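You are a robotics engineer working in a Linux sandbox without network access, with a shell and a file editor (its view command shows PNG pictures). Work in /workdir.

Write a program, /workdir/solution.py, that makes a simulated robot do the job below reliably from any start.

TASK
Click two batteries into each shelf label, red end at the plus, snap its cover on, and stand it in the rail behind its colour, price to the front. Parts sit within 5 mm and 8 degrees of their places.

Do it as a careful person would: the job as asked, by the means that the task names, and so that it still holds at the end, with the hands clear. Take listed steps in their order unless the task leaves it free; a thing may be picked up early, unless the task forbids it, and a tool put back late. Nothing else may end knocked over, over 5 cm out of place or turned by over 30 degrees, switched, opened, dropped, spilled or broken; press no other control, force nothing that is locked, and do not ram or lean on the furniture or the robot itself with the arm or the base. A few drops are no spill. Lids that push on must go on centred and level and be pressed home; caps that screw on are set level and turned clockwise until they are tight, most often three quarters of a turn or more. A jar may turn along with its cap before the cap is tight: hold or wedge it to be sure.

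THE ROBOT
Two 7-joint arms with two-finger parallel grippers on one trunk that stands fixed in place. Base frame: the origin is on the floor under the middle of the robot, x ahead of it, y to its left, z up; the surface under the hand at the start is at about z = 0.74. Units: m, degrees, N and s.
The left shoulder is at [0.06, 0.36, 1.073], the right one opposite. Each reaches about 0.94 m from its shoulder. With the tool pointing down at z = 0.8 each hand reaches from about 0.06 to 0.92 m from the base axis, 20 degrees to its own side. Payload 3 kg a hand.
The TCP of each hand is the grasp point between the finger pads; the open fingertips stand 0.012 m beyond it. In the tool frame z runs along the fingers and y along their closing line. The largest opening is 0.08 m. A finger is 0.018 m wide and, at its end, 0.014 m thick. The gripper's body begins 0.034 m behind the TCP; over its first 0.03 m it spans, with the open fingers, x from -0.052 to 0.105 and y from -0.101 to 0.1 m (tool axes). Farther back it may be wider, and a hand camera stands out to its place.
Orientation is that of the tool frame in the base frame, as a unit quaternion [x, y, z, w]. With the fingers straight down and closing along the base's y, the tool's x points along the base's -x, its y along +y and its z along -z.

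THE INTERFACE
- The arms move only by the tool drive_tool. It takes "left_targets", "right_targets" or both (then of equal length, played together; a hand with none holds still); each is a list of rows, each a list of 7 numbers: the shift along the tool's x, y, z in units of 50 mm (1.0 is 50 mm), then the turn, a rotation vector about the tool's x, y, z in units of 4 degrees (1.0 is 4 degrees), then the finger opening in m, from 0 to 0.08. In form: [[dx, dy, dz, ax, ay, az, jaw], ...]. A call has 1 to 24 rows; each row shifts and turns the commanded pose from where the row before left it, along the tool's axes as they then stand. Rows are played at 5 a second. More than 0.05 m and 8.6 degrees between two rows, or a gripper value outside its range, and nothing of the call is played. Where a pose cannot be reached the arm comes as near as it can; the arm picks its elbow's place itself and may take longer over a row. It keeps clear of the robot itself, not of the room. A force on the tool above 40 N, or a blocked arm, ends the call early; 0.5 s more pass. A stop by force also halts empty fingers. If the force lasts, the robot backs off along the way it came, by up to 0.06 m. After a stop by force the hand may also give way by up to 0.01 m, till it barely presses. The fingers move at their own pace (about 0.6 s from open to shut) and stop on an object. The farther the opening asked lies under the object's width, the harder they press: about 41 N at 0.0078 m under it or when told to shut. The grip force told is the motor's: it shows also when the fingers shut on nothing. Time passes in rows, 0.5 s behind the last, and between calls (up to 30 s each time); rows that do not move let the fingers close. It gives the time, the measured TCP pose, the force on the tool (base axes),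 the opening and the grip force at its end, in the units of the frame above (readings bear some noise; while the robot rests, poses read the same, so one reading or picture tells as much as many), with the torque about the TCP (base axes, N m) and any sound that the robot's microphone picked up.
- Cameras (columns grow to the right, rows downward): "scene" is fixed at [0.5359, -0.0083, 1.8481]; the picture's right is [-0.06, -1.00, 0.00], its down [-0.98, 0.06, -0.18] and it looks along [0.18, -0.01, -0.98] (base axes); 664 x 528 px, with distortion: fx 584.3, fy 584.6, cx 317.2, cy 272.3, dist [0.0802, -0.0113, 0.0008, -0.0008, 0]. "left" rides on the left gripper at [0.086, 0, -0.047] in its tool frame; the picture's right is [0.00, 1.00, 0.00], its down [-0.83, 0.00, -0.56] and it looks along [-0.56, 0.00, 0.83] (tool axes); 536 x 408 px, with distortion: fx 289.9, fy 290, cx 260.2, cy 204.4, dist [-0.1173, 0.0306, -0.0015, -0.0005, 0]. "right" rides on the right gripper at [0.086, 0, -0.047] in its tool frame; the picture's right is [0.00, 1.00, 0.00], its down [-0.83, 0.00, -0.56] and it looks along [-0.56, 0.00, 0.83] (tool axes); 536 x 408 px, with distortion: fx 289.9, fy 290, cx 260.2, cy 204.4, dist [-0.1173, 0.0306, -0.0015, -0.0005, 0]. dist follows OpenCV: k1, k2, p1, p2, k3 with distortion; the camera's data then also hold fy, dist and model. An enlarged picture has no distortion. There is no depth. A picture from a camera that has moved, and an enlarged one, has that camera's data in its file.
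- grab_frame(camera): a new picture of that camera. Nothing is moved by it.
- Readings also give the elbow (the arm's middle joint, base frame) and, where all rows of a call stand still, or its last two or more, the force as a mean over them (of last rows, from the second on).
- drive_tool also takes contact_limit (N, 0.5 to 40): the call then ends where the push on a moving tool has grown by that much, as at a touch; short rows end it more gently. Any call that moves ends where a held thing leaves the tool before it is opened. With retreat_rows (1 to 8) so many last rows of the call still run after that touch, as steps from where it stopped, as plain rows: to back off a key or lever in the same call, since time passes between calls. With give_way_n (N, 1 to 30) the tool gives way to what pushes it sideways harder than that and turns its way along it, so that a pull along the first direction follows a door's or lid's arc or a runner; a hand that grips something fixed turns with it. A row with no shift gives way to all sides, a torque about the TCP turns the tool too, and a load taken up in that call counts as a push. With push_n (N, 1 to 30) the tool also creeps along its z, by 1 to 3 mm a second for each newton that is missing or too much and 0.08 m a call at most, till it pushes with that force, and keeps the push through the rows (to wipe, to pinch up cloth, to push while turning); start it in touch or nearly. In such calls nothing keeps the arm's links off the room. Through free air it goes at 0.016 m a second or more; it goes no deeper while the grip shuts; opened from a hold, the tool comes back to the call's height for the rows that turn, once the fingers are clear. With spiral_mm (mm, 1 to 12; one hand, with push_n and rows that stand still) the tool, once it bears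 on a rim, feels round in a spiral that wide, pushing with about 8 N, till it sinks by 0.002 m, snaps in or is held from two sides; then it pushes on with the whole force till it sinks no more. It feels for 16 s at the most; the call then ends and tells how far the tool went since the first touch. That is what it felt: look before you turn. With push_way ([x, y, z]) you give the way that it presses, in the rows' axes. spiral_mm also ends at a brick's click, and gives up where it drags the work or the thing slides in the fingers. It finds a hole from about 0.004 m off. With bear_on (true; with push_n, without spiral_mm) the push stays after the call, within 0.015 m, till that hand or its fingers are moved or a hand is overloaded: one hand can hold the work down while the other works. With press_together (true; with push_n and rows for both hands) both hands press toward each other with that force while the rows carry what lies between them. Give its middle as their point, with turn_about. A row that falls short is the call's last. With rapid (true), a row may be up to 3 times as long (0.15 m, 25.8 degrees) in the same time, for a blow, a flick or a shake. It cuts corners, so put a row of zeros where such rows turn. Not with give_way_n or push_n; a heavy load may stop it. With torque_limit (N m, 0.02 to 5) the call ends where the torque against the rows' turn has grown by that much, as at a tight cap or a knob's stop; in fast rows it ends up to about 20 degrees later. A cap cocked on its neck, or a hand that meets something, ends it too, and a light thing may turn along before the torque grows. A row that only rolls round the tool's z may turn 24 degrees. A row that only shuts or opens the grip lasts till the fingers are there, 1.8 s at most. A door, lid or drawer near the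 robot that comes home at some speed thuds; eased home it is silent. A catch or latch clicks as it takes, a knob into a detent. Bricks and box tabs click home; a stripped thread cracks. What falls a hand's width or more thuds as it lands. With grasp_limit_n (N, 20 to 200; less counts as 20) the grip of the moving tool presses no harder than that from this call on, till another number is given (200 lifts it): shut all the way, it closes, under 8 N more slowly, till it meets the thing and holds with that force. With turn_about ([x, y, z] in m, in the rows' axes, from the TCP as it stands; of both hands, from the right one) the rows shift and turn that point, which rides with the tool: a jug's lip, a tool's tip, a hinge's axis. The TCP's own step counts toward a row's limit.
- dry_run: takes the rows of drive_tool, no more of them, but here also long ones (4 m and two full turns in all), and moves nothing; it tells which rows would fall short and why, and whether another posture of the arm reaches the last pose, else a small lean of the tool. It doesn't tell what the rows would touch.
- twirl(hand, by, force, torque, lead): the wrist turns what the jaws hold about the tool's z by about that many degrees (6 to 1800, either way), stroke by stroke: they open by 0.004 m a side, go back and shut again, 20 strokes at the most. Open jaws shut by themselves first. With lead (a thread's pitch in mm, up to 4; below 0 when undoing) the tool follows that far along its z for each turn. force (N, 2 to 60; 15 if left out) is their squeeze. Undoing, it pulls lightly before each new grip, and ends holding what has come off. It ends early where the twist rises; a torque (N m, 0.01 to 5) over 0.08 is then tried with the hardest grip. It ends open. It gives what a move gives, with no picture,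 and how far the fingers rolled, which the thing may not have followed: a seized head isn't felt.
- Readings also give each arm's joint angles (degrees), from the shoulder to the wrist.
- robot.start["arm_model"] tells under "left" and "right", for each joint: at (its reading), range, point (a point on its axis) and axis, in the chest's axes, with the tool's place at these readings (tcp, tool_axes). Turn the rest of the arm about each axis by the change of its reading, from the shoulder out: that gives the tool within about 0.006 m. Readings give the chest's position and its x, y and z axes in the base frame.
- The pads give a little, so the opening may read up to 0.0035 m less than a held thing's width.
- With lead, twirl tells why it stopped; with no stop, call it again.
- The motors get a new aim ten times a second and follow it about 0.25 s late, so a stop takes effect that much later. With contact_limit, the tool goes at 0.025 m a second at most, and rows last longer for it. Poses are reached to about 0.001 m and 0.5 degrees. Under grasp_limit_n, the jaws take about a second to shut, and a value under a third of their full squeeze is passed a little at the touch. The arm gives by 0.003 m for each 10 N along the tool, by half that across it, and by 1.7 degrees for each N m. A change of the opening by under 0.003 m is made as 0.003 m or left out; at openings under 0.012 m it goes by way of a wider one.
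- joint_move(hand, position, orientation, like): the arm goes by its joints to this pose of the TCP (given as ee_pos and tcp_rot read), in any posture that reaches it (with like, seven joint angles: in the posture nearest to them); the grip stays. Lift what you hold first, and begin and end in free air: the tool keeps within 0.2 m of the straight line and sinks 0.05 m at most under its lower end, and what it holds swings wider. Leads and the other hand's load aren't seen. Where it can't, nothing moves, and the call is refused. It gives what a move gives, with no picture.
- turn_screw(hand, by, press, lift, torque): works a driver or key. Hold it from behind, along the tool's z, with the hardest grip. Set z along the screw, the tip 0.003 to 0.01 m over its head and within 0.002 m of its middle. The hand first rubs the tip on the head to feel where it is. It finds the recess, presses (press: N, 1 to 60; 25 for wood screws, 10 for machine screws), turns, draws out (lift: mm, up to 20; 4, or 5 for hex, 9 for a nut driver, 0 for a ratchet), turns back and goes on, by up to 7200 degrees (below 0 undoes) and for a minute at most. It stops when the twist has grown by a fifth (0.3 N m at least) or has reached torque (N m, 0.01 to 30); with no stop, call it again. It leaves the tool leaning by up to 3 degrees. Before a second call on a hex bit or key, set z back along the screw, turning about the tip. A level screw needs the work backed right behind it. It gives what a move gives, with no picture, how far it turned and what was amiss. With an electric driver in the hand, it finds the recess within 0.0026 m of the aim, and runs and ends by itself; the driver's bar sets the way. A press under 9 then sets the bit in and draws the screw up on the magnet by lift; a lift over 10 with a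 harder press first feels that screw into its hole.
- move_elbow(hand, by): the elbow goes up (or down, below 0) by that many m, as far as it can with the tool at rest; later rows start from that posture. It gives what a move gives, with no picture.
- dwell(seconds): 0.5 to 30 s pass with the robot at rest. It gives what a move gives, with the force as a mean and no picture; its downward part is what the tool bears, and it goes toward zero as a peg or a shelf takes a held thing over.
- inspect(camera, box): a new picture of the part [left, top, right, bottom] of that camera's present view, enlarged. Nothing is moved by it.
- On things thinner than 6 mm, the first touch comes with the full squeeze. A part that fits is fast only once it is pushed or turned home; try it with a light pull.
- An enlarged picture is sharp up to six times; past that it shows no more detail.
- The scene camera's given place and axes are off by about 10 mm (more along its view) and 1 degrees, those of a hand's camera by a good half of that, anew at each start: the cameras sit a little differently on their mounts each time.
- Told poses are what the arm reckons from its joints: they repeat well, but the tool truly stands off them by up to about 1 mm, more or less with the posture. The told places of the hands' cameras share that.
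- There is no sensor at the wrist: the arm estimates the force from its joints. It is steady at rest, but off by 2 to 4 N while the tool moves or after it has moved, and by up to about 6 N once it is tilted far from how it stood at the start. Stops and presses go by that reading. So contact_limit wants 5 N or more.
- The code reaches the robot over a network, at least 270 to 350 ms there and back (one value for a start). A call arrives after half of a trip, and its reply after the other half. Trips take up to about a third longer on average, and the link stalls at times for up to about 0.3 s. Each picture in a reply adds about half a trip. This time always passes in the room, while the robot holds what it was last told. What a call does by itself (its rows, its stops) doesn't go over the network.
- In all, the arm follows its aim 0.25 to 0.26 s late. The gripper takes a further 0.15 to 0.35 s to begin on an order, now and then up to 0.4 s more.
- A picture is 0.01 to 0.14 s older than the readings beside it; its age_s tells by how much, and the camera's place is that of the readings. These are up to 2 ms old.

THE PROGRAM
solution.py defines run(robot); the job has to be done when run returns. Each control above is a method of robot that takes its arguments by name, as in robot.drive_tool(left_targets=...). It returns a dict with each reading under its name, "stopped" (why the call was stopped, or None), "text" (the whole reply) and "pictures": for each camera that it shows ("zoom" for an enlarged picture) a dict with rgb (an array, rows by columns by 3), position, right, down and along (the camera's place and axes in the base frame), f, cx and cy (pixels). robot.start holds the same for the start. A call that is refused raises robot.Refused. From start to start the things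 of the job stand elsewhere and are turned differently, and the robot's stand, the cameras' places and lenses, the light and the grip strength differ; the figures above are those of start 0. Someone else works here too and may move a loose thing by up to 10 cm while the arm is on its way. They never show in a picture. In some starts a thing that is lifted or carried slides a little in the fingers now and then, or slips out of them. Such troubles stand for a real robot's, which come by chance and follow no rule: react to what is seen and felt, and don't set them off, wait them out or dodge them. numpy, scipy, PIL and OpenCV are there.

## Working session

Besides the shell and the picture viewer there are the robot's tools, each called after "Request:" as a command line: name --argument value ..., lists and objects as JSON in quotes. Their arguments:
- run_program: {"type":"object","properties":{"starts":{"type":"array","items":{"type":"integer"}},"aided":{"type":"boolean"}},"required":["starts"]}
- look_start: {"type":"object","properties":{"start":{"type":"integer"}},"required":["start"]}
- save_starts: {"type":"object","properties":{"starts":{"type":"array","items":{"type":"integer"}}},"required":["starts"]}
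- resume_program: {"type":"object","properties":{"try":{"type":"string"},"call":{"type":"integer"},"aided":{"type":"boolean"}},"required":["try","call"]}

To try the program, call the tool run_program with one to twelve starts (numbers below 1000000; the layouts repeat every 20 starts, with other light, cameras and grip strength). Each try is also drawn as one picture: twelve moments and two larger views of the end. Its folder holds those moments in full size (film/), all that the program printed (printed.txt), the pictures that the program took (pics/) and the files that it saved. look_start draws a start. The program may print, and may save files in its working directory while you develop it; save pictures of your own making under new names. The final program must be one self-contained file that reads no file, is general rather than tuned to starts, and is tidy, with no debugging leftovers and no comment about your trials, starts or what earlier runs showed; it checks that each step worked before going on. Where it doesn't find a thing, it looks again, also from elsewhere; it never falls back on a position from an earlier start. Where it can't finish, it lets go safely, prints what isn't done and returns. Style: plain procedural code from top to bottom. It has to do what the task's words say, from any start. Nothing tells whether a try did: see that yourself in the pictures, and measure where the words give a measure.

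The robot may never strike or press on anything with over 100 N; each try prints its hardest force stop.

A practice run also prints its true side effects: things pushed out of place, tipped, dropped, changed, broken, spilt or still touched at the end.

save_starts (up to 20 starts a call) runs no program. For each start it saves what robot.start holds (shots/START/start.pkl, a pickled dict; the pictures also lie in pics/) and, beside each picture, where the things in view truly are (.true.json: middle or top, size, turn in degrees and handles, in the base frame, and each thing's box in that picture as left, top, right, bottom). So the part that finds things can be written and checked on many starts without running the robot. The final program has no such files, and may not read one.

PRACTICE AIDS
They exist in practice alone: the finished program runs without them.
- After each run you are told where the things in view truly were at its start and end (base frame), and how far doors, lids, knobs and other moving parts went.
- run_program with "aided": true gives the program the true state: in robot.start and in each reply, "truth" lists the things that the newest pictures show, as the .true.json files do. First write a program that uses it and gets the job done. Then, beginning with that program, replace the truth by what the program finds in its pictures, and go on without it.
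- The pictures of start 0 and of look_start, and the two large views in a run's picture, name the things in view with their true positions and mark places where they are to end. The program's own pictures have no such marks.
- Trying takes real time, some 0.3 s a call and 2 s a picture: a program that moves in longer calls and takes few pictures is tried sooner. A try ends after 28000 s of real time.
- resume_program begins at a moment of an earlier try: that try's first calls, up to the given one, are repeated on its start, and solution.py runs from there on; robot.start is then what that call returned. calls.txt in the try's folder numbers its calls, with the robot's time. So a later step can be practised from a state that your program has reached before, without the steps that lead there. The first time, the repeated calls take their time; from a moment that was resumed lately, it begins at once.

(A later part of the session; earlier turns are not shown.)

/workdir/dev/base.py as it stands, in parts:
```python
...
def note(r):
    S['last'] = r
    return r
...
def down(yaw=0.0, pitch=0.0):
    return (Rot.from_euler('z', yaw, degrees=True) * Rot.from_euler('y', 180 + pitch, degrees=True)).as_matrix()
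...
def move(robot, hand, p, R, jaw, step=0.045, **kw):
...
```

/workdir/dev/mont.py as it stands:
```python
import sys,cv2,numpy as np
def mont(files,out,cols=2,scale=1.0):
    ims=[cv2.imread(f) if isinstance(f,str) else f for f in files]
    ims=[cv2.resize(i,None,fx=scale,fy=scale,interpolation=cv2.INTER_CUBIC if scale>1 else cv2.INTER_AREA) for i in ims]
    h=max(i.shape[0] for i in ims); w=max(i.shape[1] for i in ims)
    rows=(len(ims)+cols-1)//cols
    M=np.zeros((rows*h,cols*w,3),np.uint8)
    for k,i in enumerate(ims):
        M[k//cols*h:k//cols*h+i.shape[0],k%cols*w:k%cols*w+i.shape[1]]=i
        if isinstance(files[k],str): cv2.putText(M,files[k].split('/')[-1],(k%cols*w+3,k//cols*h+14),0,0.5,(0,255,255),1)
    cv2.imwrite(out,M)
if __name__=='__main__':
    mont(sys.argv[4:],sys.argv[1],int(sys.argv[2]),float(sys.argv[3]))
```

View /workdir/m1.png

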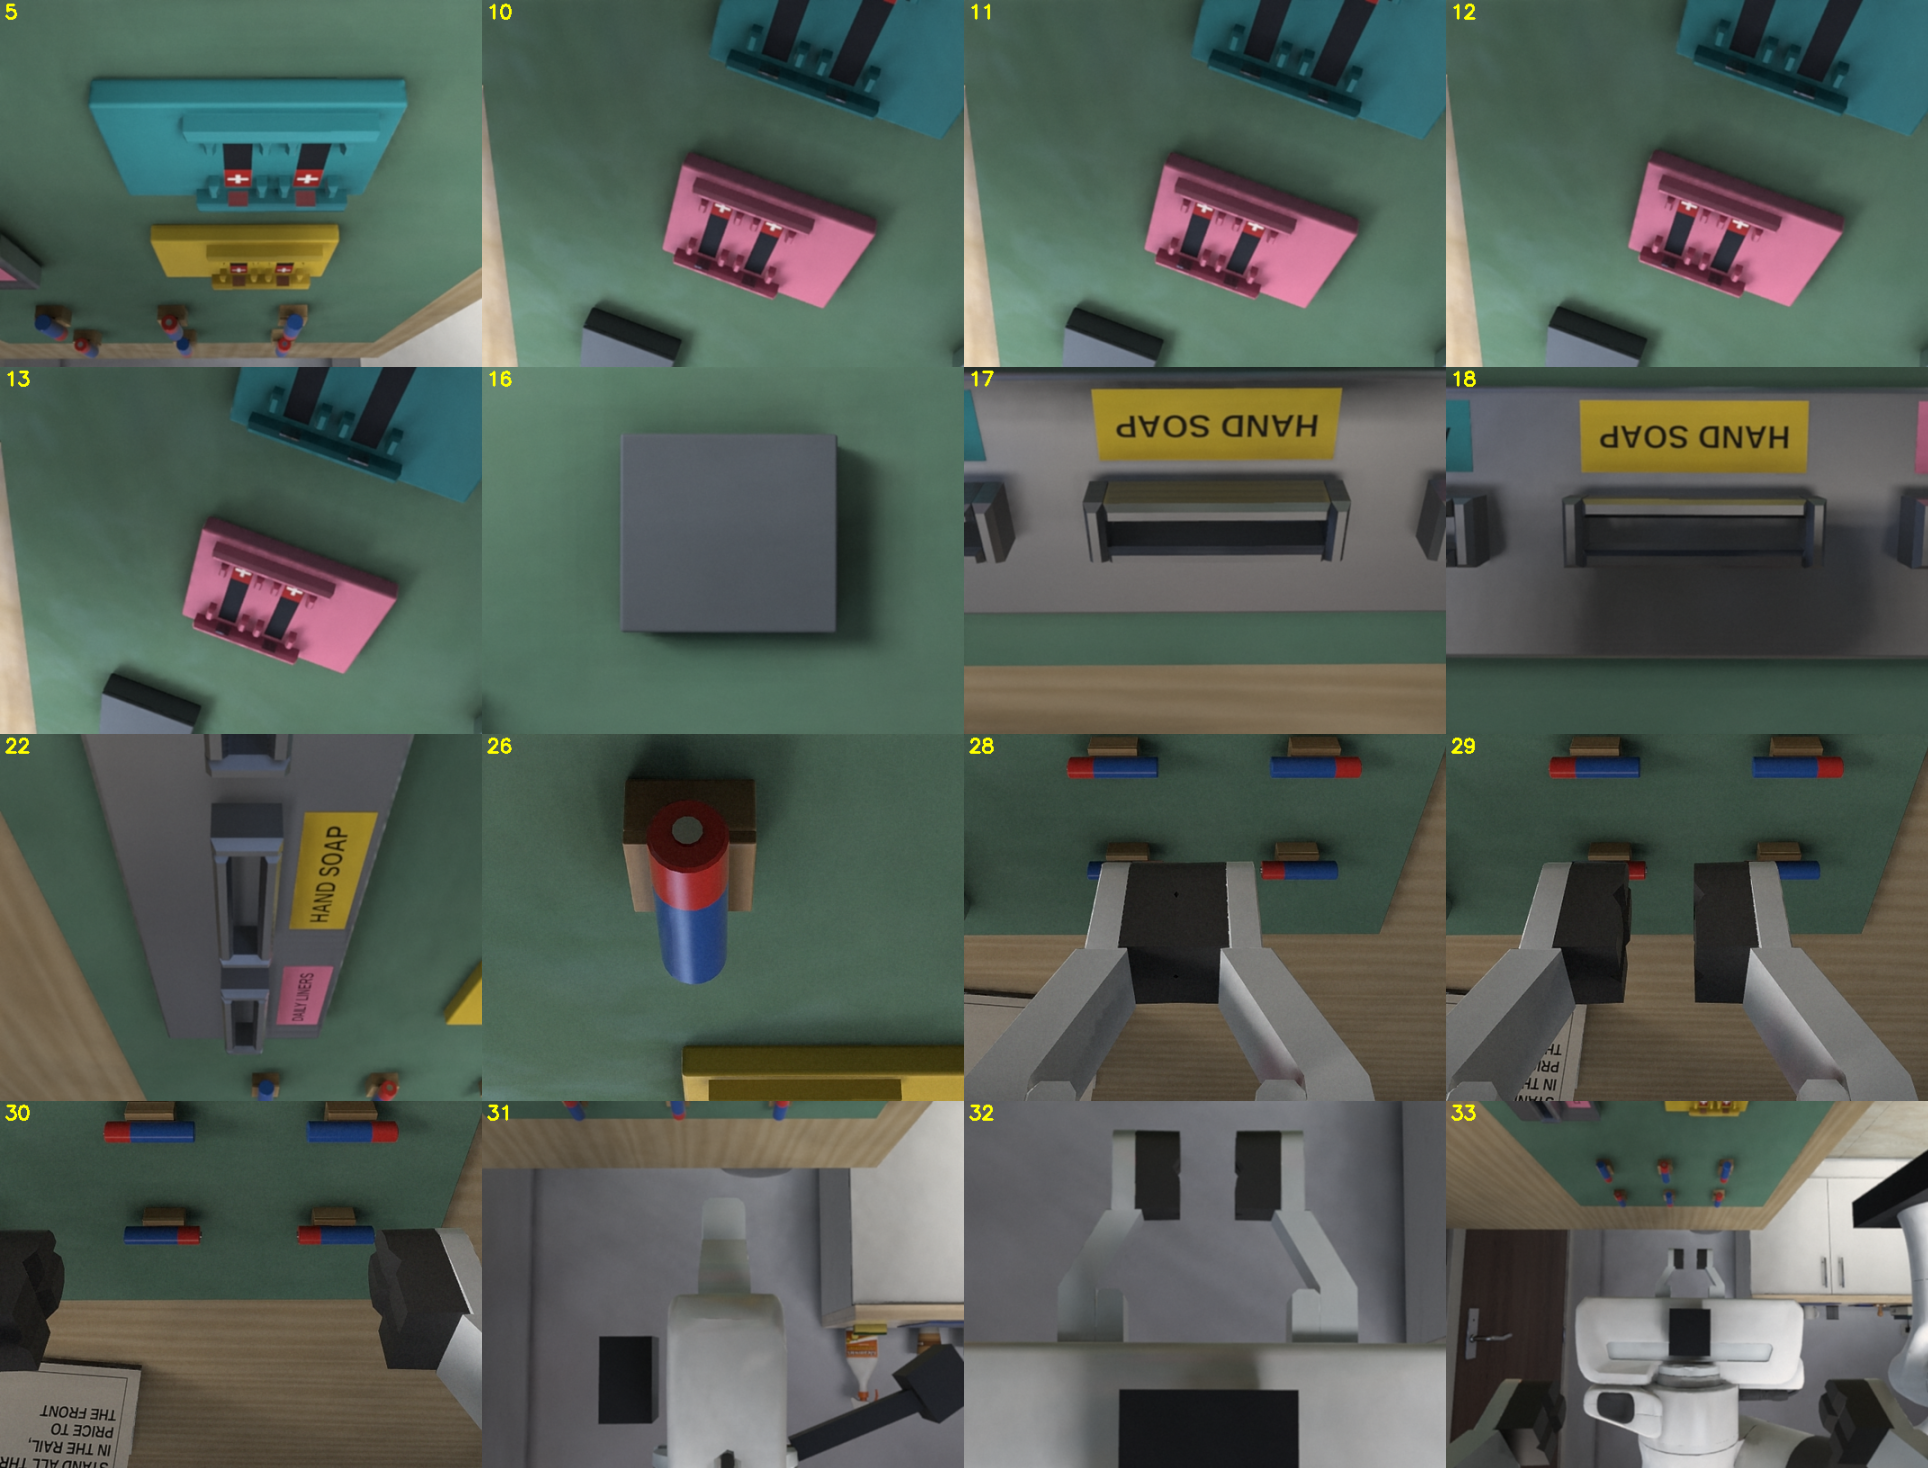

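```bash
cd /workdir; cat > dev/geo.py <<'E'
import pickle,sys,cv2,numpy as np
from scipy.spatial.transform import Rotation as Rot
from scipy.optimize import least_squares
V=pickle.load(open('/workdir/runs/004_start13/views.pkl','rb'))
def cam(v,c=np.zeros(6)):
    p=v['pic']; R=np.array([p['right'],p['down'],p['along']]).T
    u,_,vt=np.linalg.svd(R); R=u@vt
    return p['position']+R@c[:3], R@Rot.from_rotvec(c[3:]).as_matrix()
def proj(v,X,c=np.zeros(6)):
    o,R=cam(v,c); q=(np.atleast_2d(X)-o)@R; p=v['pic']
    return q[:,:2]/q[:,2:]*p['f']+[p['cx'],p['cy']]
def unproj(v,uv,z,c=np.zeros(6)):
    o,R=cam(v,c); p=v['pic']; uv=np.atleast_2d(uv)
    d=np.c_[(uv-[p['cx'],p['cy']])/p['f'],np.ones(len(uv))]@R.T
    return o+d*((z-o[2])/d[:,2:])
def ortho(v,ctr,z,half,res,c=np.zeros(6)):
    n=int(2*half/res); g=(np.arange(n)-(n-1)/2)*res
    X=np.stack([ctr[0]-g[:,None]+0*g[None],ctr[1]-g[None]+0*g[:,None],np.full((n,n),z)],-1)
    uv=proj(v,X.reshape(-1,3),c).reshape(n,n,2).astype(np.float32)
    return cv2.remap(v['pic']['rgb'],uv[...,0],uv[...,1],cv2.INTER_CUBIC)
E
cat > dev/g1.py <<'E'
from geo import *
from mont import mont
obs=[]
for i in [0,1,2,3,4,5,6,7,8]:
    v=V[i]; 
    o=ortho(v,[0.536,-0.1],0.754,0.045,0.0001).astype(float)
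    w=((o.min(2)>110)&(o[...,0]>0.85*o[...,1])).astype(np.uint8)
    n,l,st,ce=cv2.connectedComponentsWithStats(w)
    c=[k for k in range(1,n) if 900<st[k,4]<3500 and abs(st[k,2]-st[k,3])<15]
    pts=[]
    for k in c:
        m=cv2.dilate((l==k).astype(np.uint8),np.ones((7,7)))>0
        g=np.clip(o[...,1]-50,0,None)*m
        yy,xx=np.mgrid[:900,:900]
        r,cc=(g*yy).sum()/g.sum(),(g*xx).sum()/g.sum()
        pts.append([0.536-(r-449.5)*1e-4,-0.1-(cc-449.5)*1e-4,0.754])
    pts.sort()
    print(i,np.round(np.array(pts)*1000,1).tolist())
    if len(pts)==2: obs.append((i,proj(v,np.array(pts))))
def res(x):
    return np.concatenate([(proj(V[i],x[6:].reshape(2,3),x[:6])-uv).ravel() for i,uv in obs])
s=least_squares(res,np.r_[np.zeros(6),0.52,-0.085,0.754,0.54,-0.085,0.754],x_scale=1e-3)
print(np.round(s.x[:3]*1000,2),np.round(np.degrees(s.x[3:6]),2),np.round(s.x[6:]*1000,2)); print(np.round(s.fun.reshape(-1,4),1))
np.save('c13.npy',s.x[:6])
E
cd dev; python3 g1.py
```

```text
Traceback (most recent call last):
  File "/workdir/dev/g1.py", line 15, in <module>
    r,cc=(g*yy).sum()/g.sum(),(g*xx).sum()/g.sum()
          ~^~~
ValueError: operands could not be broadcast together with shapes (899,899) (900,900) 
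```

```bash
cd /workdir/dev; sed -i 's/n=int(2\*half\/res)/n=int(round(2*half\/res))/' geo.py; python3 g1.py
```

```text
0 [[514.7, -84.1, 754.0], [535.1, -84.0, 754.0]]
1 [[514.0, -83.7, 754.0], [535.1, -83.6, 754.0]]
2 [[518.8, -81.2, 754.0], [539.5, -81.1, 754.0]]
3 [[514.7, -87.2, 754.0], [535.6, -87.2, 754.0]]
4 [[517.4, -90.0, 754.0], [538.1, -89.9, 754.0]]
5 [[518.0, -93.2, 754.0], [538.1, -93.1, 754.0]]
6 [[520.9, -89.9, 754.0], [541.5, -89.8, 754.0]]
7 [[523.7, -87.0, 754.0], [544.3, -87.0, 754.0]]
8 []
[0.16 3.71 2.22] [-0.3  -0.6   0.23] [519.21 -85.55 755.81 539.71 -85.65 755.78]
[[-0.1  0.   0.1  0.8]
 [-0.2 -0.1 -0.5 -0.2]
 [ 0.6 -0.6  0.6 -0.6]
 [-0.5 -0.1 -0.3 -0.4]
 [-0.1  0.3  0.1 -0.1]
 [ 0.3 -0.4  0.5 -0.5]
 [-0.4  0.1 -0.6 -0.2]
 [ 0.5  0.9 -0.1  1. ]]
```

```bash
cd /workdir/dev; cat >> geo.py <<'E'
def plane(v,O,a,b,ha,hb,res,c=np.zeros(6),grid=0.005):
    "resample on the plane O + s a + t b (s right, t up), with a grid"
    na,nb=int(round(2*ha/res))+1,int(round(2*hb/res))+1
    s=(np.arange(na)-(na-1)/2)*res; t=-(np.arange(nb)-(nb-1)/2)*res
    X=np.array(O)+s[None,:,None]*np.array(a)+t[:,None,None]*np.array(b)
    uv=proj(v,X.reshape(-1,3),c).reshape(nb,na,2).astype(np.float32)
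    im=cv2.remap(v['pic']['rgb'],uv[...,0],uv[...,1],cv2.INTER_CUBIC)[:,:,::-1].copy()
    im=np.clip(255*(im/255.)**0.75,0,255).astype(np.uint8)
    for g in np.arange(-20,21)*grid:
        x=int(round(g/res+(na-1)/2)); y=int(round(-g/res+(nb-1)/2))
        if 0<=x<na: cv2.putText(im,'%d'%round(g*1000),(x-8,nb-4),0,0.4,(255,255,255),1)
        if 0<=y<nb: cv2.putText(im,'%d'%round(g*1000),(2,y+4),0,0.4,(255,255,255),1)
        for h in np.arange(-20,21)*grid:
            cv2.drawMarker(im,(x,int(round(-h/res+(nb-1)/2))),(0,255,255),cv2.MARKER_CROSS,4,1)
    return im
E
cat > g2.py <<'E'
from geo import *
from mont import mont
c=np.load('c13.npy')
O=np.array([0.536,-0.1,0.7558])
a=plane(V[1],O,[1,0,0],[0,1,0],0.045,0.036,1e-4,c)
b=plane(V[1],O+[0,0,0.007],[1,0,0],[0,1,0],0.045,0.036,1e-4,c)
d=plane(V[5],[0.536,-0.1295,0.748],[1,0,0],[0,0,1],0.045,0.036,1e-4,c)
e=plane(V[5],[0.536,-0.1265,0.748],[1,0,0],[0,0,1],0.045,0.036,1e-4,c)
mont([a,b,d[:400],e[:400]],'../m1.png',2,1)
im=cv2.imread('../m1.png')[:1130]; cv2.imwrite('../m1.png',im)
E
python3 g2.py
```

```text
(no output)
```

View /workdir/m1.png

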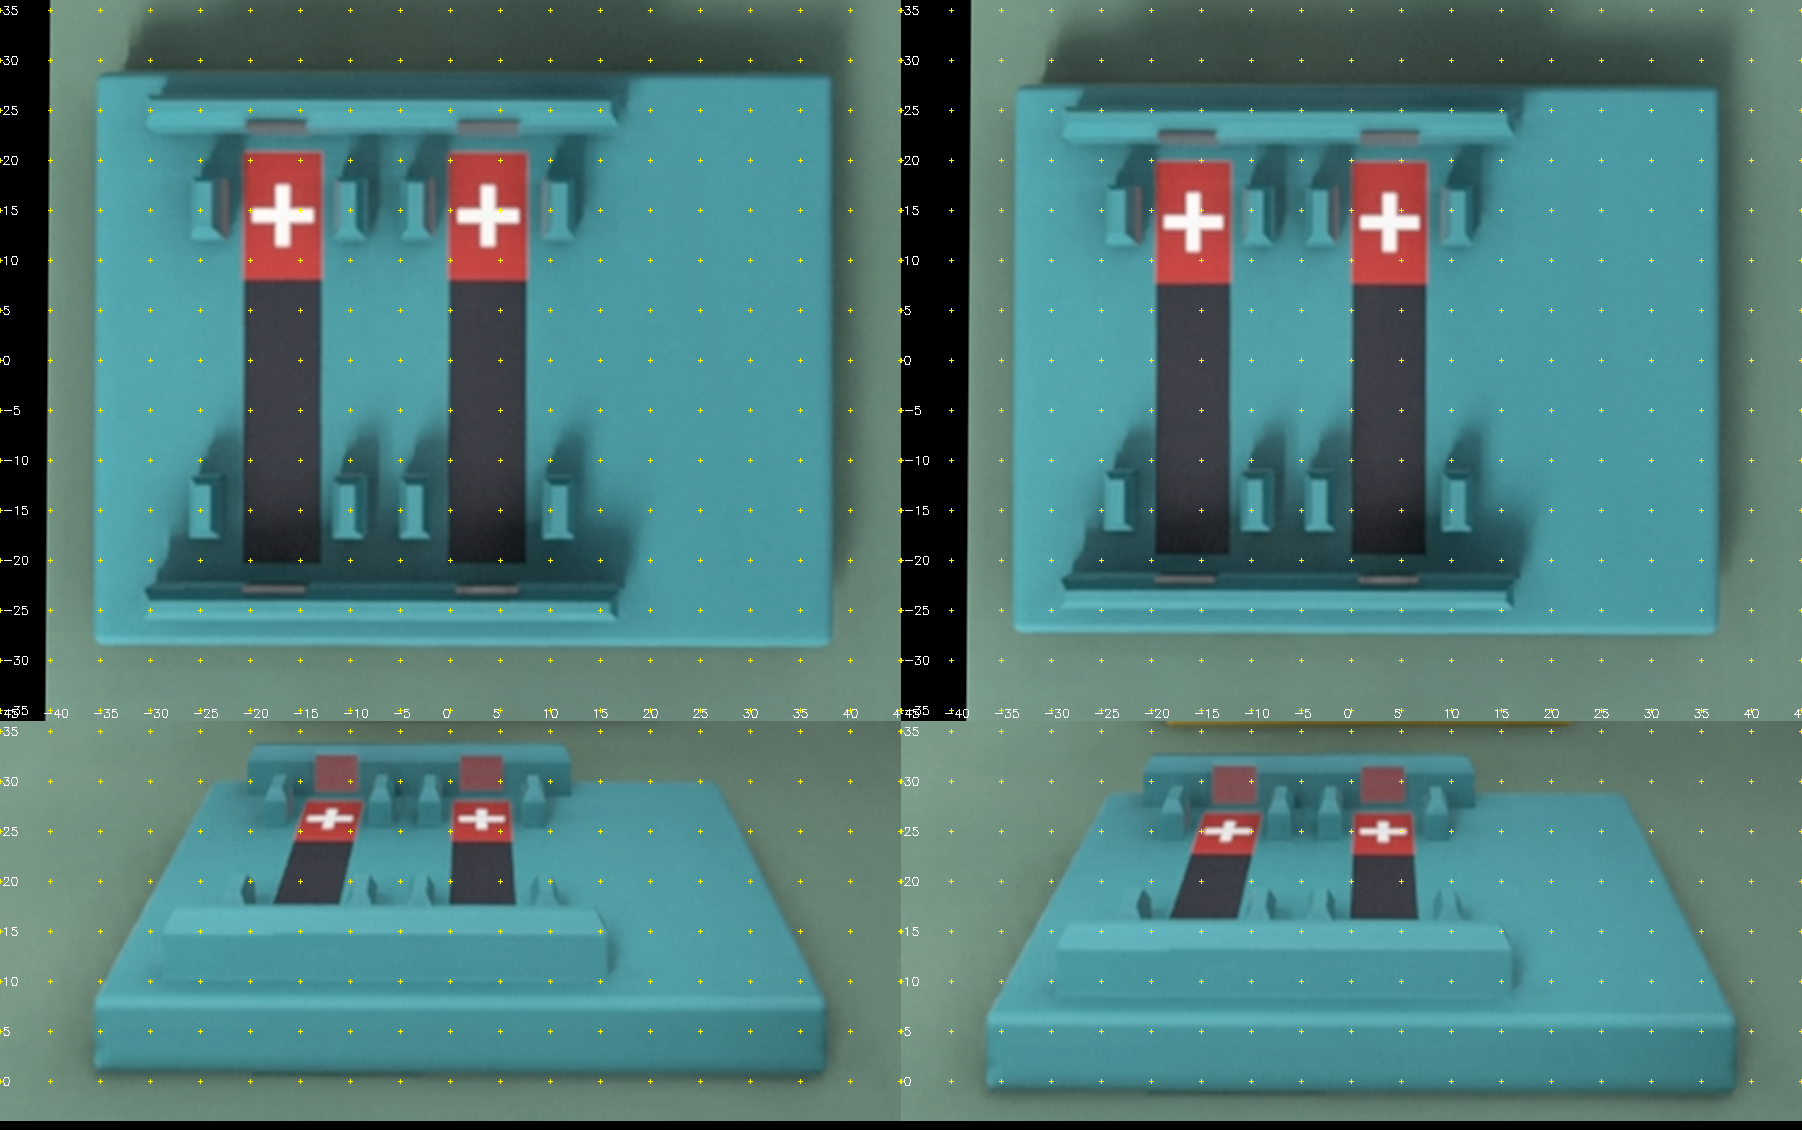

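```bash
cd /workdir; cat dev/base.py > solution.py; cat >> solution.py <<'E'
def brief(r, hand):
    extra = [l for l in r['text'].split('\n') if not l.startswith(('left_','right_','chest','time'))]
    print('   ', r[hand+'_ee_pos'], 'F', r[hand+'_wrist_force'], 'w', r[hand+'_gripper_width'], r[hand+'_grip_force'], 't', r['time'], r['stopped'], extra)
def run(robot):
    note(robot.start)
    H='left'
    move(robot,'right',[0.45,-0.35,0.95],down(0),0.08)
    R=down(-90)
    move(robot,H,[0.47,0.09,0.80],R,0.0)
    for k in range(3):
        brief(note(robot.dwell(seconds=0.5)),H)
    for k in range(4):
        move(robot,H,[0.47,0.09,0.80],R,0.0)
    print('zero rows')
    for k in range(2):
        brief(note(robot.drive_tool(left_targets=[[0,0,0,0,0,0,0]])),H)
    print('0.3mm steps')
    for k in range(5):
        brief(note(robot.drive_tool(left_targets=[[0.006,0,0,0,0,0,0]])),H)
    move(robot,H,[0.47,0.09,0.765],R,0.0)
    print('down 1 mm steps')
    for k in range(12):
        brief(note(robot.drive_tool(left_targets=[[0,0,0.02,0,0,0,0]])),H)
    print('3 mm')
    brief(note(robot.drive_tool(left_targets=[[0,0,0.06,0,0,0,0]])),H)
    brief(note(robot.dwell(seconds=1)),H)
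    move(robot,H,[0.47,0.09,0.80],R,0.025)
    move(robot,H,[0.503,0.16,0.80],R,0.025)
    move(robot,H,[0.503,0.16,0.80],R,0.025)
    robot.inspect(camera=H, box=[150,200,370,368])
    print(robot.dry_run(left_targets=[[0,0,0,0,0,-50,0.02],[-10,0,0,0,0,0,0.02]])['text'])
E
```

```text
(no output)
```

Request:
run_program --starts '[13]' --aided true

```text
start 13: the program ran to its end; ended at 41 s after 36 calls; force stops 1, the hardest at 40 N; side effects: none; picture: runs/005_start13/film.png
truly, at the start (base frame, m): shelf label middle [0.536, -0.21, 0.755], turned 90.0 degrees; shelf label middle [0.536, 0.01, 0.755], turned 90.0 degrees; shelf label middle [0.536, -0.1, 0.755], turned 90.0 degrees; battery middle [0.663, 0.26, 0.761], turned -90.0 degrees; battery middle [0.663, 0.16, 0.761], turned 90.0 degrees; battery cover middle [0.673, -0.36, 0.755], turned -90.0 degrees; battery middle [0.583, 0.26, 0.761], turned 90.0 degrees; battery middle [0.583, 0.16, 0.761], turned -90.0 degrees; battery cover middle [0.567, -0.467, 0.755], turned -173.0 degrees; battery middle [0.503, 0.26, 0.761], turned -90.0 degrees; battery middle [0.503, 0.16, 0.761], turned 90.0 degrees; battery cover middle [0.493, -0.36, 0.755], turned -90.0 degrees; green kit board middle [0.583, -0.1, 0.749], turned -90.0 degrees; label rail middle [0.678, -0.1, 0.761], turned -90.0 degrees; shelf label leaflet middle [0.921, -0.101, 0.873], turned -100.0 degrees
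truly, at the end (base frame, m): shelf label middle [0.536, -0.21, 0.755], turned 90.0 degrees; shelf label middle [0.536, 0.01, 0.755], turned 90.0 degrees; shelf label middle [0.536, -0.1, 0.755], turned 90.0 degrees; battery middle [0.663, 0.26, 0.761], turned -90.0 degrees; battery middle [0.663, 0.16, 0.761], turned 90.0 degrees; battery cover middle [0.673, -0.36, 0.755], turned -90.0 degrees; battery middle [0.583, 0.26, 0.761], turned 90.0 degrees; battery middle [0.583, 0.16, 0.761], turned -90.0 degrees; battery cover middle [0.567, -0.467, 0.755], turned -173.0 degrees; battery middle [0.503, 0.26, 0.761], turned -90.0 degrees; battery middle [0.503, 0.16, 0.761], turned 90.0 degrees; battery cover middle [0.493, -0.36, 0.755], turned -90.0 degrees; green kit board middle [0.583, -0.1, 0.749], turned -90.0 degrees; label rail middle [0.678, -0.1, 0.761], turned -90.0 degrees
 about the tool's z of: [200.0, -220.0]"]
    [0.4695, 0.0905, 0.7611] F [-1.1, 0.9, 1.7] w 0.0 24.2 t 25.2 None ["left joints allow a turn about the tool's z of: [200.0, -220.0]"]
    [0.4694, 0.0907, 0.7606] F [-2.4, 2.9, 1.1] w 0.01 0.0 t 26.4 stopped in row 1 (left hand): the force on the tool passed its limit at 40 N (the readings are from after the stop); the commanded pose is now the measured one ["left joints allow a turn about the tool's z of: [200.0, -220.0]", 'stops so far: 1, the hardest at 40 N', 'stopped in row 1 (left hand): the force on the tool passed its limit at 40 N (the readings are from after the stop); the commanded pose is now the measured one']
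    [0.4695, 0.0907, 0.7606] F [-2.3, 2.4, 3.1] w 0.0 0.1 t 27.4 None ["left joints allow a turn about the tool's z of: [200.0, -220.0]", 'stops so far: 1, the hardest at 40 N']
    [0.4696, 0.0907, 0.7606] F [-3.5, 3.1, 6.2] w 0.0 0.3 t 28.4 None ["left joints allow a turn about the tool's z of: [200.0, -220.0]", 'stops so far: 1, the hardest at 40 N']
    [0.4696, 0.0907, 0.7606] F [-4.4, 3.7, 8.9] w 0.0 0.6 t 29.5 None ["left joints allow a turn about the tool's z of: [200.0, -220.0]", 'stops so far: 1, the hardest at 40 N']
    [0.4696, 0.0907, 0.7606] F [-5.2, 4.3, 11.4] w 0.0 0.1 t 30.5 None ["left joints allow a turn about the tool's z of: [200.0, -220.0]", 'stops so far: 1, the hardest at 40 N']
    [0.4696, 0.0907, 0.7606] F [-6.0, 4.8, 14.1] w 0.0 0.3 t 31.5 None ["left joints allow a turn about the tool's z of: [200.0, -220.0]", 'stops so far: 1, the hardest at 40 N']
    [0.4696, 0.0907, 0.7606] F [-6.8, 5.3, 16.8] w 0.0 0.1 t 32.5 None ["left joints allow a turn about the tool's z of: [200.0, -220.0]", 'stops so far: 1, the hardest at 40 N']
    [0.4696, 0.0907, 0.7606] F [-7.6, 5.9, 19.4] w 0.0 0.1 t 33.5 None ["left joints allow a turn about the tool's z of: [200.0, -220.0]", 'stops so far: 1, the hardest at 40 N']
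3 mm
    [0.4696, 0.0906, 0.7606] F [-9.7, 7.3, 26.6] w 0.0 0.5 t 34.5 None ["left joints allow a turn about the tool's z of: [200.0, -220.0]", 'stops so far: 1, the hardest at 40 N']
    [0.4696, 0.0906, 0.7606] F [-9.8, 7.4, 26.8] w 0.0 0.6 t 36.3 None ['stops so far: 1, the hardest at 40 N']
left err [ -0.5   0.  -10.2] [ 0.   -0.16 -0.  ] F [-0.9, 1.8, -1.4] w 0.0252 t 37.8 []
left err [ 0.2 -0.6  0.3] [ 0.08  0.24 -0.16] F [-1.4, 0.3, 1.7] w 0.0252 t 39.0 []
left err [0.6 0.1 0.2] [ 0.16 -0.16  0.32] F [-2.5, 0.7, -1.4] w 0.0252 t 40.1 []
every row is in reach
```

```bash
cd /workdir; cat $(ls -d runs/* | tail -1)/printed.txt | cut -c1-400
```

```text
right err [-1.  -0.2  0.1] [ 0.23 -0.11  0.11] F [-0.2, 0.9, -0.8] w 0.0799 t 1.9 []
left err [ 0.  -0.2 -0.9] [ 0.16  0.   -0.16] F [-1.1, 3.4, -0.5] w 0.0 t 5.1 []
    [0.4701, 0.0898, 0.7992] F [-0.6, 2.6, -1.4] w 0.0 24.5 t 6.4 None []
    [0.47, 0.0898, 0.7991] F [-0.6, 2.6, -1.4] w 0.0 24.9 t 7.7 None []
    [0.47, 0.0898, 0.7991] F [-0.5, 2.6, -1.3] w 0.0 24.0 t 9.1 None []
left err [ 0.1 -0.2  0.3] [ 0.08 -0.08 -0.  ] F [-1.2, 1.2, -1.3] w 0.0 t 10.1 []
left err [ 0.1 -0.2  0.2] [ 0.08 -0.08 -0.  ] F [-1.2, 1.2, -1.4] w 0.0 t 11.1 []
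left err [0.3 1.  0.5] [-0.41  0.08 -0.  ] F [-2.0, 0.6, -0.1] w 0.0 t 12.1 []
left err [ 0.3 -0.7 -0.2] [ 0.16  0.32 -0.  ] F [-0.9, 2.0, 0.6] w 0.0 t 13.1 []
zero rows
    [0.4702, 0.0895, 0.7997] F [-1.0, 2.1, 0.5] w 0.0 23.9 t 14.1 None ["left joints allow a turn about the tool's z of: [200.0, -220.0]"]
    [0.4702, 0.0895, 0.7997] F [-0.9, 2.1, 0.6] w 0.0 24.4 t 15.1 None ["left joints allow a turn about the tool's z of: [200.0, -220.0]"]
0.3mm steps
    [0.4702, 0.0895, 0.7997] F [-0.9, 2.0, 0.5] w 0.0 24.5 t 16.1 None ["left joints allow a turn about the tool's z of: [200.0, -220.0]"]
    [0.4702, 0.0895, 0.7997] F [-0.9, 2.1, 0.5] w 0.0 24.5 t 17.1 None ["left joints allow a turn about the tool's z of: [200.0, -220.0]"]
    [0.4705, 0.0906, 0.7997] F [-2.0, 1.1, 0.2] w 0.0 24.0 t 18.1 None ["left joints allow a turn about the tool's z of: [200.0, -220.0]"]
    [0.4705, 0.0906, 0.7998] F [-2.0, 1.2, 0.2] w 0.0 24.6 t 19.2 None ["left joints allow a turn about the tool's z of: [200.0, -220.0]"]
    [0.4705, 0.0906, 0.7998] F [-2.0, 1.1, 0.2] w 0.0 24.1 t 20.2 None ["left joints allow a turn about the tool's z of: [190.0, -220.0]"]
left err [-0.2  0.3  0.4] [ 0.08 -0.08 -0.  ] F [-2.6, 1.5, 0.4] w 0.0 t 21.2 []
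down 1 mm steps
    [0.4696, 0.0909, 0.7636] F [-1.6, 1.7, 1.0] w 0.0 23.8 t 22.2 None ["left joints allow a turn about the tool's z of: [200.0, -220.0]"]
    [0.4697, 0.0909, 0.7627] F [-1.2, 1.9, 0.0] w 0.0 24.1 t 23.2 None ["left joints allow a turn about the tool's z of: [200.0, -220.0]"]
    [0.4692, 0.0903, 0.7618] F [-0.2, 1.4, 2.2] w 0.0 24.1 t 24.2 None ["left joints allow a turn about the tool's z of: [200.0, -220.0]"]
    [0.4695, 0.0905, 0.7611] F [-1.1, 0.9, 1.7] w 0.0 24.2 t 25.2 None ["left joints allow a turn about the tool's z of: [200.0, -220.0]"]
    [0.4694, 0.0907, 0.7606] F [-2.4, 2.9, 1.1] w 0.01 0.0 t 26.4 stopped in row 1 (left hand): the force on the tool passed its limit at 40 N (the readings are from after the stop); the commanded pose is now the measured one ["left joints allow a turn about the tool's z of: [200.0, -220.0]", 'stops so far: 1, the hardest at 40 N', 'stopped in row 1 (left hand): the force on the tool passed its li
    [0.4695, 0.0907, 0.7606] F [-2.3, 2.4, 3.1] w 0.0 0.1 t 27.4 None ["left joints allow a turn about the tool's z of: [200.0, -220.0]", 'stops so far: 1, the hardest at 40 N']
    [0.4696, 0.0907, 0.7606] F [-3.5, 3.1, 6.2] w 0.0 0.3 t 28.4 None ["left joints allow a turn about the tool's z of: [200.0, -220.0]", 'stops so far: 1, the hardest at 40 N']
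    [0.4696, 0.0907, 0.7606] F [-4.4, 3.7, 8.9] w 0.0 0.6 t 29.5 None ["left joints allow a turn about the tool's z of: [200.0, -220.0]", 'stops so far: 1, the hardest at 40 N']
    [0.4696, 0.0907, 0.7606] F [-5.2, 4.3, 11.4] w 0.0 0.1 t 30.5 None ["left joints allow a turn about the tool's z of: [200.0, -220.0]", 'stops so far: 1, the hardest at 40 N']
    [0.4696, 0.0907, 0.7606] F [-6.0, 4.8, 14.1] w 0.0 0.3 t 31.5 None ["left joints allow a turn about the tool's z of: [200.0, -220.0]", 'stops so far: 1, the hardest at 40 N']
    [0.4696, 0.0907, 0.7606] F [-6.8, 5.3, 16.8] w 0.0 0.1 t 32.5 None ["left joints allow a turn about the tool's z of: [200.0, -220.0]", 'stops so far: 1, the hardest at 40 N']
    [0.4696, 0.0907, 0.7606] F [-7.6, 5.9, 19.4] w 0.0 0.1 t 33.5 None ["left joints allow a turn about the tool's z of: [200.0, -220.0]", 'stops so far: 1, the hardest at 40 N']
3 mm
    [0.4696, 0.0906, 0.7606] F [-9.7, 7.3, 26.6] w 0.0 0.5 t 34.5 None ["left joints allow a turn about the tool's z of: [200.0, -220.0]", 'stops so far: 1, the hardest at 40 N']
    [0.4696, 0.0906, 0.7606] F [-9.8, 7.4, 26.8] w 0.0 0.6 t 36.3 None ['stops so far: 1, the hardest at 40 N']
left err [ -0.5   0.  -10.2] [ 0.   -0.16 -0.  ] F [-0.9, 1.8, -1.4] w 0.0252 t 37.8 []
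left err [ 0.2 -0.6  0.3] [ 0.08  0.24 -0.16] F [-1.4, 0.3, 1.7] w 0.0252 t 39.0 []
left err [0.6 0.1 0.2] [ 0.16 -0.16  0.32] F [-2.5, 0.7, -1.4] w 0.0252 t 40.1 []
every row is in reach
```

```bash
cd /workdir; cat > dev/base.py <<'E'
import numpy as np, cv2, pickle
from scipy.spatial.transform import Rotation as Rot

S = {'cmd': {}, 'jaw': {}}
def note(r):
    S['last'] = r
    return r
def begin(robot):
    note(robot.start)
    for h in ('left','right'):
        S['cmd'][h] = pose(h); S['jaw'][h] = robot.start[h+'_gripper_width']
def pose(hand):
    r = S['last']
    return np.array(r[hand+'_ee_pos']), Rot.from_quat(r[hand+'_tcp_rot']).as_matrix()
def down(yaw=0.0, pitch=0.0, roll=0.0):
    return (Rot.from_euler('z', yaw, degrees=True) * Rot.from_euler('y', 180 + pitch, degrees=True)* Rot.from_euler('x', roll, degrees=True)).as_matrix()
def rows_to(p0, R0, p1, R1, jaw, step=0.045, turn=8.0):
    rv = Rot.from_matrix(R0.T @ R1).as_rotvec()
    n = int(max(1, np.ceil(np.linalg.norm(p1-p0)/step-1e-6), np.ceil(np.degrees(np.linalg.norm(rv))/turn)))
    rows = []
    R = R0
    for i in range(n):
        d = R.T @ (p1-p0)/n
        rows.append([*(d/0.05), *(np.degrees(rv)/n/4), jaw])
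        R = R @ Rot.from_rotvec(rv/n).as_matrix()
    return [[float(v) for v in r] for r in rows]
def brief(r, hand, tag=''):
    extra = [l[:230] for l in r['text'].split('\n') if not l.startswith(('left','right','chest','time','stops so'))]
    print(tag, 'cz %.4f'%S['cmd'][hand][0][2], r[hand+'_ee_pos'], 'F', r[hand+'_wrist_force'], 'w', r[hand+'_gripper_width'], r[hand+'_grip_force'], 't', r['time'], extra or '')
def move(robot, hand, p, R=None, jaw=None, step=0.045, tag='', hold=0, **kw):
    p0, R0 = S['cmd'][hand]
    R = R0 if R is None else R
    jaw = S['jaw'][hand] if jaw is None else jaw
    S['jaw'][hand] = jaw
    p = p0 if p is None else np.array(p, float)
    rows = rows_to(p0, R0, p, R, jaw, step) + [[0,0,0,0,0,0,jaw]]*hold
    S['cmd'][hand] = (p, R)
    for i in range(0, len(rows), 24):
        r = note(robot.drive_tool(**{hand+'_targets': rows[i:i+24]}, **kw))
        if r['stopped'] or 'commanded pose is now' in r['text']:
            S['cmd'][hand] = pose(hand); break
    if tag is not None: brief(r, hand, tag)
    return r
def rel(robot, hand, d, **kw):
    return move(robot, hand, S['cmd'][hand][0]+np.array(d), **kw)
def truth(r, names=('battery','shelf label','battery cover'), near=None):
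    for t in r.get('truth', []):
        if t['name'] in names and (near is None or np.linalg.norm(np.array(t['centre'][:2])-near[:2])<0.06):
            print('     true', t['name'], t['centre'], t['yaw'], t['tilt'], t['foot_top_z'])
def snap(robot, hand, near=None, box=(130,210,390,408)):
    r = robot.inspect(camera=hand, box=list(box)); truth(r, near=near); return r
E
cat dev/base.py > solution.py; cat >> solution.py <<'E'
def run(robot):
    begin(robot)
    H='left'; L=np.array([0.536,0.01])
    move(robot,'right',[0.45,-0.35,0.95],down(0),0.08)
    R=down(-90)
    for k,(b,bay) in enumerate([((0.503,0.16),-0.0187),((0.583,0.26),0.0025)]):
        move(robot,H,[*b,0.80],R,0.025)
        move(robot,H,[*b,0.7712],step=0.006,tag='down')
        move(robot,H,None,jaw=0.0,tag='shut',hold=2)
        snap(robot,H,np.array(b))
        move(robot,H,[*b,0.80],step=0.01,tag='lift')
        move(robot,H,[L[0]+bay,L[1],0.80],step=0.02)
        move(robot,H,[L[0]+bay,L[1],0.783],step=0.005)
        snap(robot,H,L)
        for i in range(20):
            r=rel(robot,H,[0,0,-0.001],tag=' b%d'%k)
            if r['left_wrist_force'][2]>(25 if k==0 else 6) or r['stopped']: break
        snap(robot,H,L)
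        move(robot,H,pose(H)[0]+[0,0,0.0005],tag='ease')
        move(robot,H,None,jaw=0.016,tag='open',hold=2)
        move(robot,H,[L[0]+bay,L[1],0.80],step=0.01)
        snap(robot,H,L)
        move(robot,H,None,jaw=0.0,tag='shut',hold=2)
        move(robot,H,[L[0]+bay,L[1],0.788],step=0.005)
        for i in range(24):
            r=rel(robot,H,[0,0,-0.001],tag=' p%d'%k)
            if r['left_wrist_force'][2]>(30 if k else 8) or r['stopped']: break
        move(robot,H,[L[0]+bay,L[1],0.81],step=0.01)
        snap(robot,H,L,box=(130,150,390,348))
E
cat > dev/last.sh <<'E'
ls -d /workdir/runs/* | tail -${1:-1} | head -1
E
```

```text
(no output)
```

Request:
run_program --starts '[13]' --aided true

```text
start 13: the program ran to its end; ended at 112 s after 97 calls; force stops 0; side effects: none; picture: runs/006_start13/film.png
truly, at the start (base frame, m): shelf label middle [0.536, -0.21, 0.755], turned 90.0 degrees; shelf label middle [0.536, 0.01, 0.755], turned 90.0 degrees; shelf label middle [0.536, -0.1, 0.755], turned 90.0 degrees; battery middle [0.663, 0.26, 0.761], turned -90.0 degrees; battery middle [0.663, 0.16, 0.761], turned 90.0 degrees; battery cover middle [0.673, -0.36, 0.755], turned -90.0 degrees; battery middle [0.583, 0.26, 0.761], turned 90.0 degrees; battery middle [0.583, 0.16, 0.761], turned -90.0 degrees; battery cover middle [0.567, -0.467, 0.755], turned -173.0 degrees; battery middle [0.503, 0.26, 0.761], turned -90.0 degrees; battery middle [0.503, 0.16, 0.761], turned 90.0 degrees; battery cover middle [0.493, -0.36, 0.755], turned -90.0 degrees; green kit board middle [0.583, -0.1, 0.749], turned -90.0 degrees; label rail middle [0.678, -0.1, 0.761], turned -90.0 degrees; shelf label leaflet middle [0.921, -0.101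, 0.873], turned -100.0 degrees
truly, at the end (base frame, m): shelf label middle [0.536, -0.21, 0.755], turned 90.0 degrees; shelf label middle [0.535, 0.006, 0.755], turned 88.0 degrees; shelf label middle [0.536, -0.1, 0.755], turned 90.0 degrees; battery middle [0.663, 0.26, 0.761], turned -90.0 degrees; battery middle [0.663, 0.16, 0.761], turned 90.0 degrees; battery cover middle [0.673, -0.36, 0.755], turned -90.0 degrees; battery middle [0.537, 0.005, 0.761], turned 90.0 degrees; battery middle [0.583, 0.16, 0.761], turned -90.0 degrees; battery cover middle [0.567, -0.467, 0.755], turned -173.0 degrees; battery middle [0.503, 0.26, 0.761], turned -90.0 degrees; battery middle [0.516, 0.006, 0.761], turned 89.0 degrees; battery cover middle [0.493, -0.36, 0.755], turned -90.0 degrees; green kit board middle [0.583, -0.1, 0.749], turned -90.0 degrees; label rail middle [0.678, -0.1, 0.761], turned -90.0 degrees; shelf label leaflet middle [0.921, -0.101, 0.873], turned -100.0 degrees
1.5 
 cz 0.8000 [0.5391, 0.0108, 0.7989] F [-1.3, 2.3, -1.1] w 0.0163 0.1 t 82.9 
     true shelf label [0.535, 0.007, 0.755] 88.0 0 [0.748, 0.763]
     true battery [0.538, 0.007, 0.767] 90.0 16 [0.76, 0.774]
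     true battery [0.517, 0.007, 0.761] 89.0 12 [0.755, 0.767]
shut cz 0.8000 [0.5391, 0.0107, 0.7988] F [-1.4, 2.3, -1.1] w 0.0 24.0 t 85.2 
 cz 0.7880 [0.5392, 0.0112, 0.7862] F [-2.0, -0.2, 0.1] w 0.0 22.9 t 86.6 
 p1 cz 0.7870 [0.5394, 0.0113, 0.7854] F [-2.6, -0.1, 0.4] w 0.0 22.8 t 87.6 
 p1 cz 0.7860 [0.5392, 0.0111, 0.7847] F [-3.0, 0.5, 0.3] w 0.0 23.3 t 88.6 
 p1 cz 0.7850 [0.5393, 0.011, 0.7842] F [-2.9, 0.3, 1.9] w 0.0 23.2 t 89.6 
 p1 cz 0.7840 [0.5394, 0.0109, 0.7841] F [-2.8, 0.3, 3.0] w 0.0 23.3 t 90.6 
 p1 cz 0.7830 [0.5396, 0.0109, 0.7836] F [-2.9, 1.1, 3.9] w 0.0 23.4 t 91.7 
 p1 cz 0.7820 [0.5396, 0.0109, 0.7829] F [-3.3, 1.9, 5.9] w 0.0 23.3 t 92.7 
 p1 cz 0.7810 [0.5399, 0.0108, 0.7829] F [-4.0, 2.3, 7.1] w 0.0 23.6 t 93.7 
 p1 cz 0.7800 [0.5399, 0.0107, 0.7825] F [-3.0, 2.6, 8.2] w 0.0 23.1 t 94.7 
 p1 cz 0.7790 [0.5397, 0.0107, 0.7812] F [-3.1, 2.7, 8.4] w 0.0 23.2 t 95.7 
 p1 cz 0.7780 [0.5401, 0.0108, 0.7794] F [-1.3, 3.0, 6.5] w 0.0 23.0 t 96.7 ['heard: snap']
 p1 cz 0.7770 [0.5401, 0.0107, 0.7793] F [-2.0, 3.4, 8.6] w 0.0 23.5 t 97.7 
 p1 cz 0.7760 [0.5402, 0.0106, 0.7792] F [-2.6, 4.2, 10.7] w 0.0 23.2 t 98.7 
 p1 cz 0.7750 [0.5403, 0.0104, 0.7791] F [-2.4, 3.8, 10.6] w 0.0 23.6 t 99.7 
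 p1 cz 0.7740 [0.5406, 0.0099, 0.7789] F [-3.0, 4.5, 12.7] w 0.0 23.5 t 100.8 
 p1 cz 0.7730 [0.5411, 0.0096, 0.7784] F [-4.3, 3.9, 14.7] w 0.0 23.5 t 101.8 
 p1 cz 0.7720 [0.541, 0.0097, 0.7786] F [-3.9, 2.2, 16.8] w 0.0 24.0 t 102.8 
 p1 cz 0.7710 [0.5412, 0.0096, 0.7786] F [-4.6, 2.9, 19.1] w 0.0 23.3 t 103.8 
 p1 cz 0.7700 [0.5415, 0.0095, 0.7785] F [-5.4, 3.4, 21.1] w 0.0 23.6 t 104.8 
 p1 cz 0.7690 [0.5418, 0.0096, 0.7786] F [-3.7, 3.0, 22.4] w 0.0 23.3 t 105.8 
 p1 cz 0.7680 [0.542, 0.0094, 0.7786] F [-4.4, 3.6, 24.6] w 0.0 23.8 t 106.8 
 p1 cz 0.7670 [0.5423, 0.0092, 0.7785] F [-5.2, 4.1, 26.9] w 0.0 23.5 t 107.8 
 p1 cz 0.7660 [0.5424, 0.0088, 0.7785] F [-5.8, 4.6, 29.3] w 0.0 23.7 t 108.8 
 p1 cz 0.7650 [0.5426, 0.0085, 0.7785] F [-4.3, 4.2, 30.5] w 0.0 22.7 t 109.8 
 cz 0.8100 [0.5393, 0.0107, 0.809] F [-1.9, 1.5, -2.3] w 0.0 23.7 t 111.7 
     true shelf label [0.535, 0.006, 0.755] 88.0 0 [0.748, 0.763]
     true battery [0.537, 0.005, 0.761] 90.0 32 [0.754, 0.768]
     true battery [0.516, 0.006, 0.761] 89.0 12 [0.755, 0.767]
```

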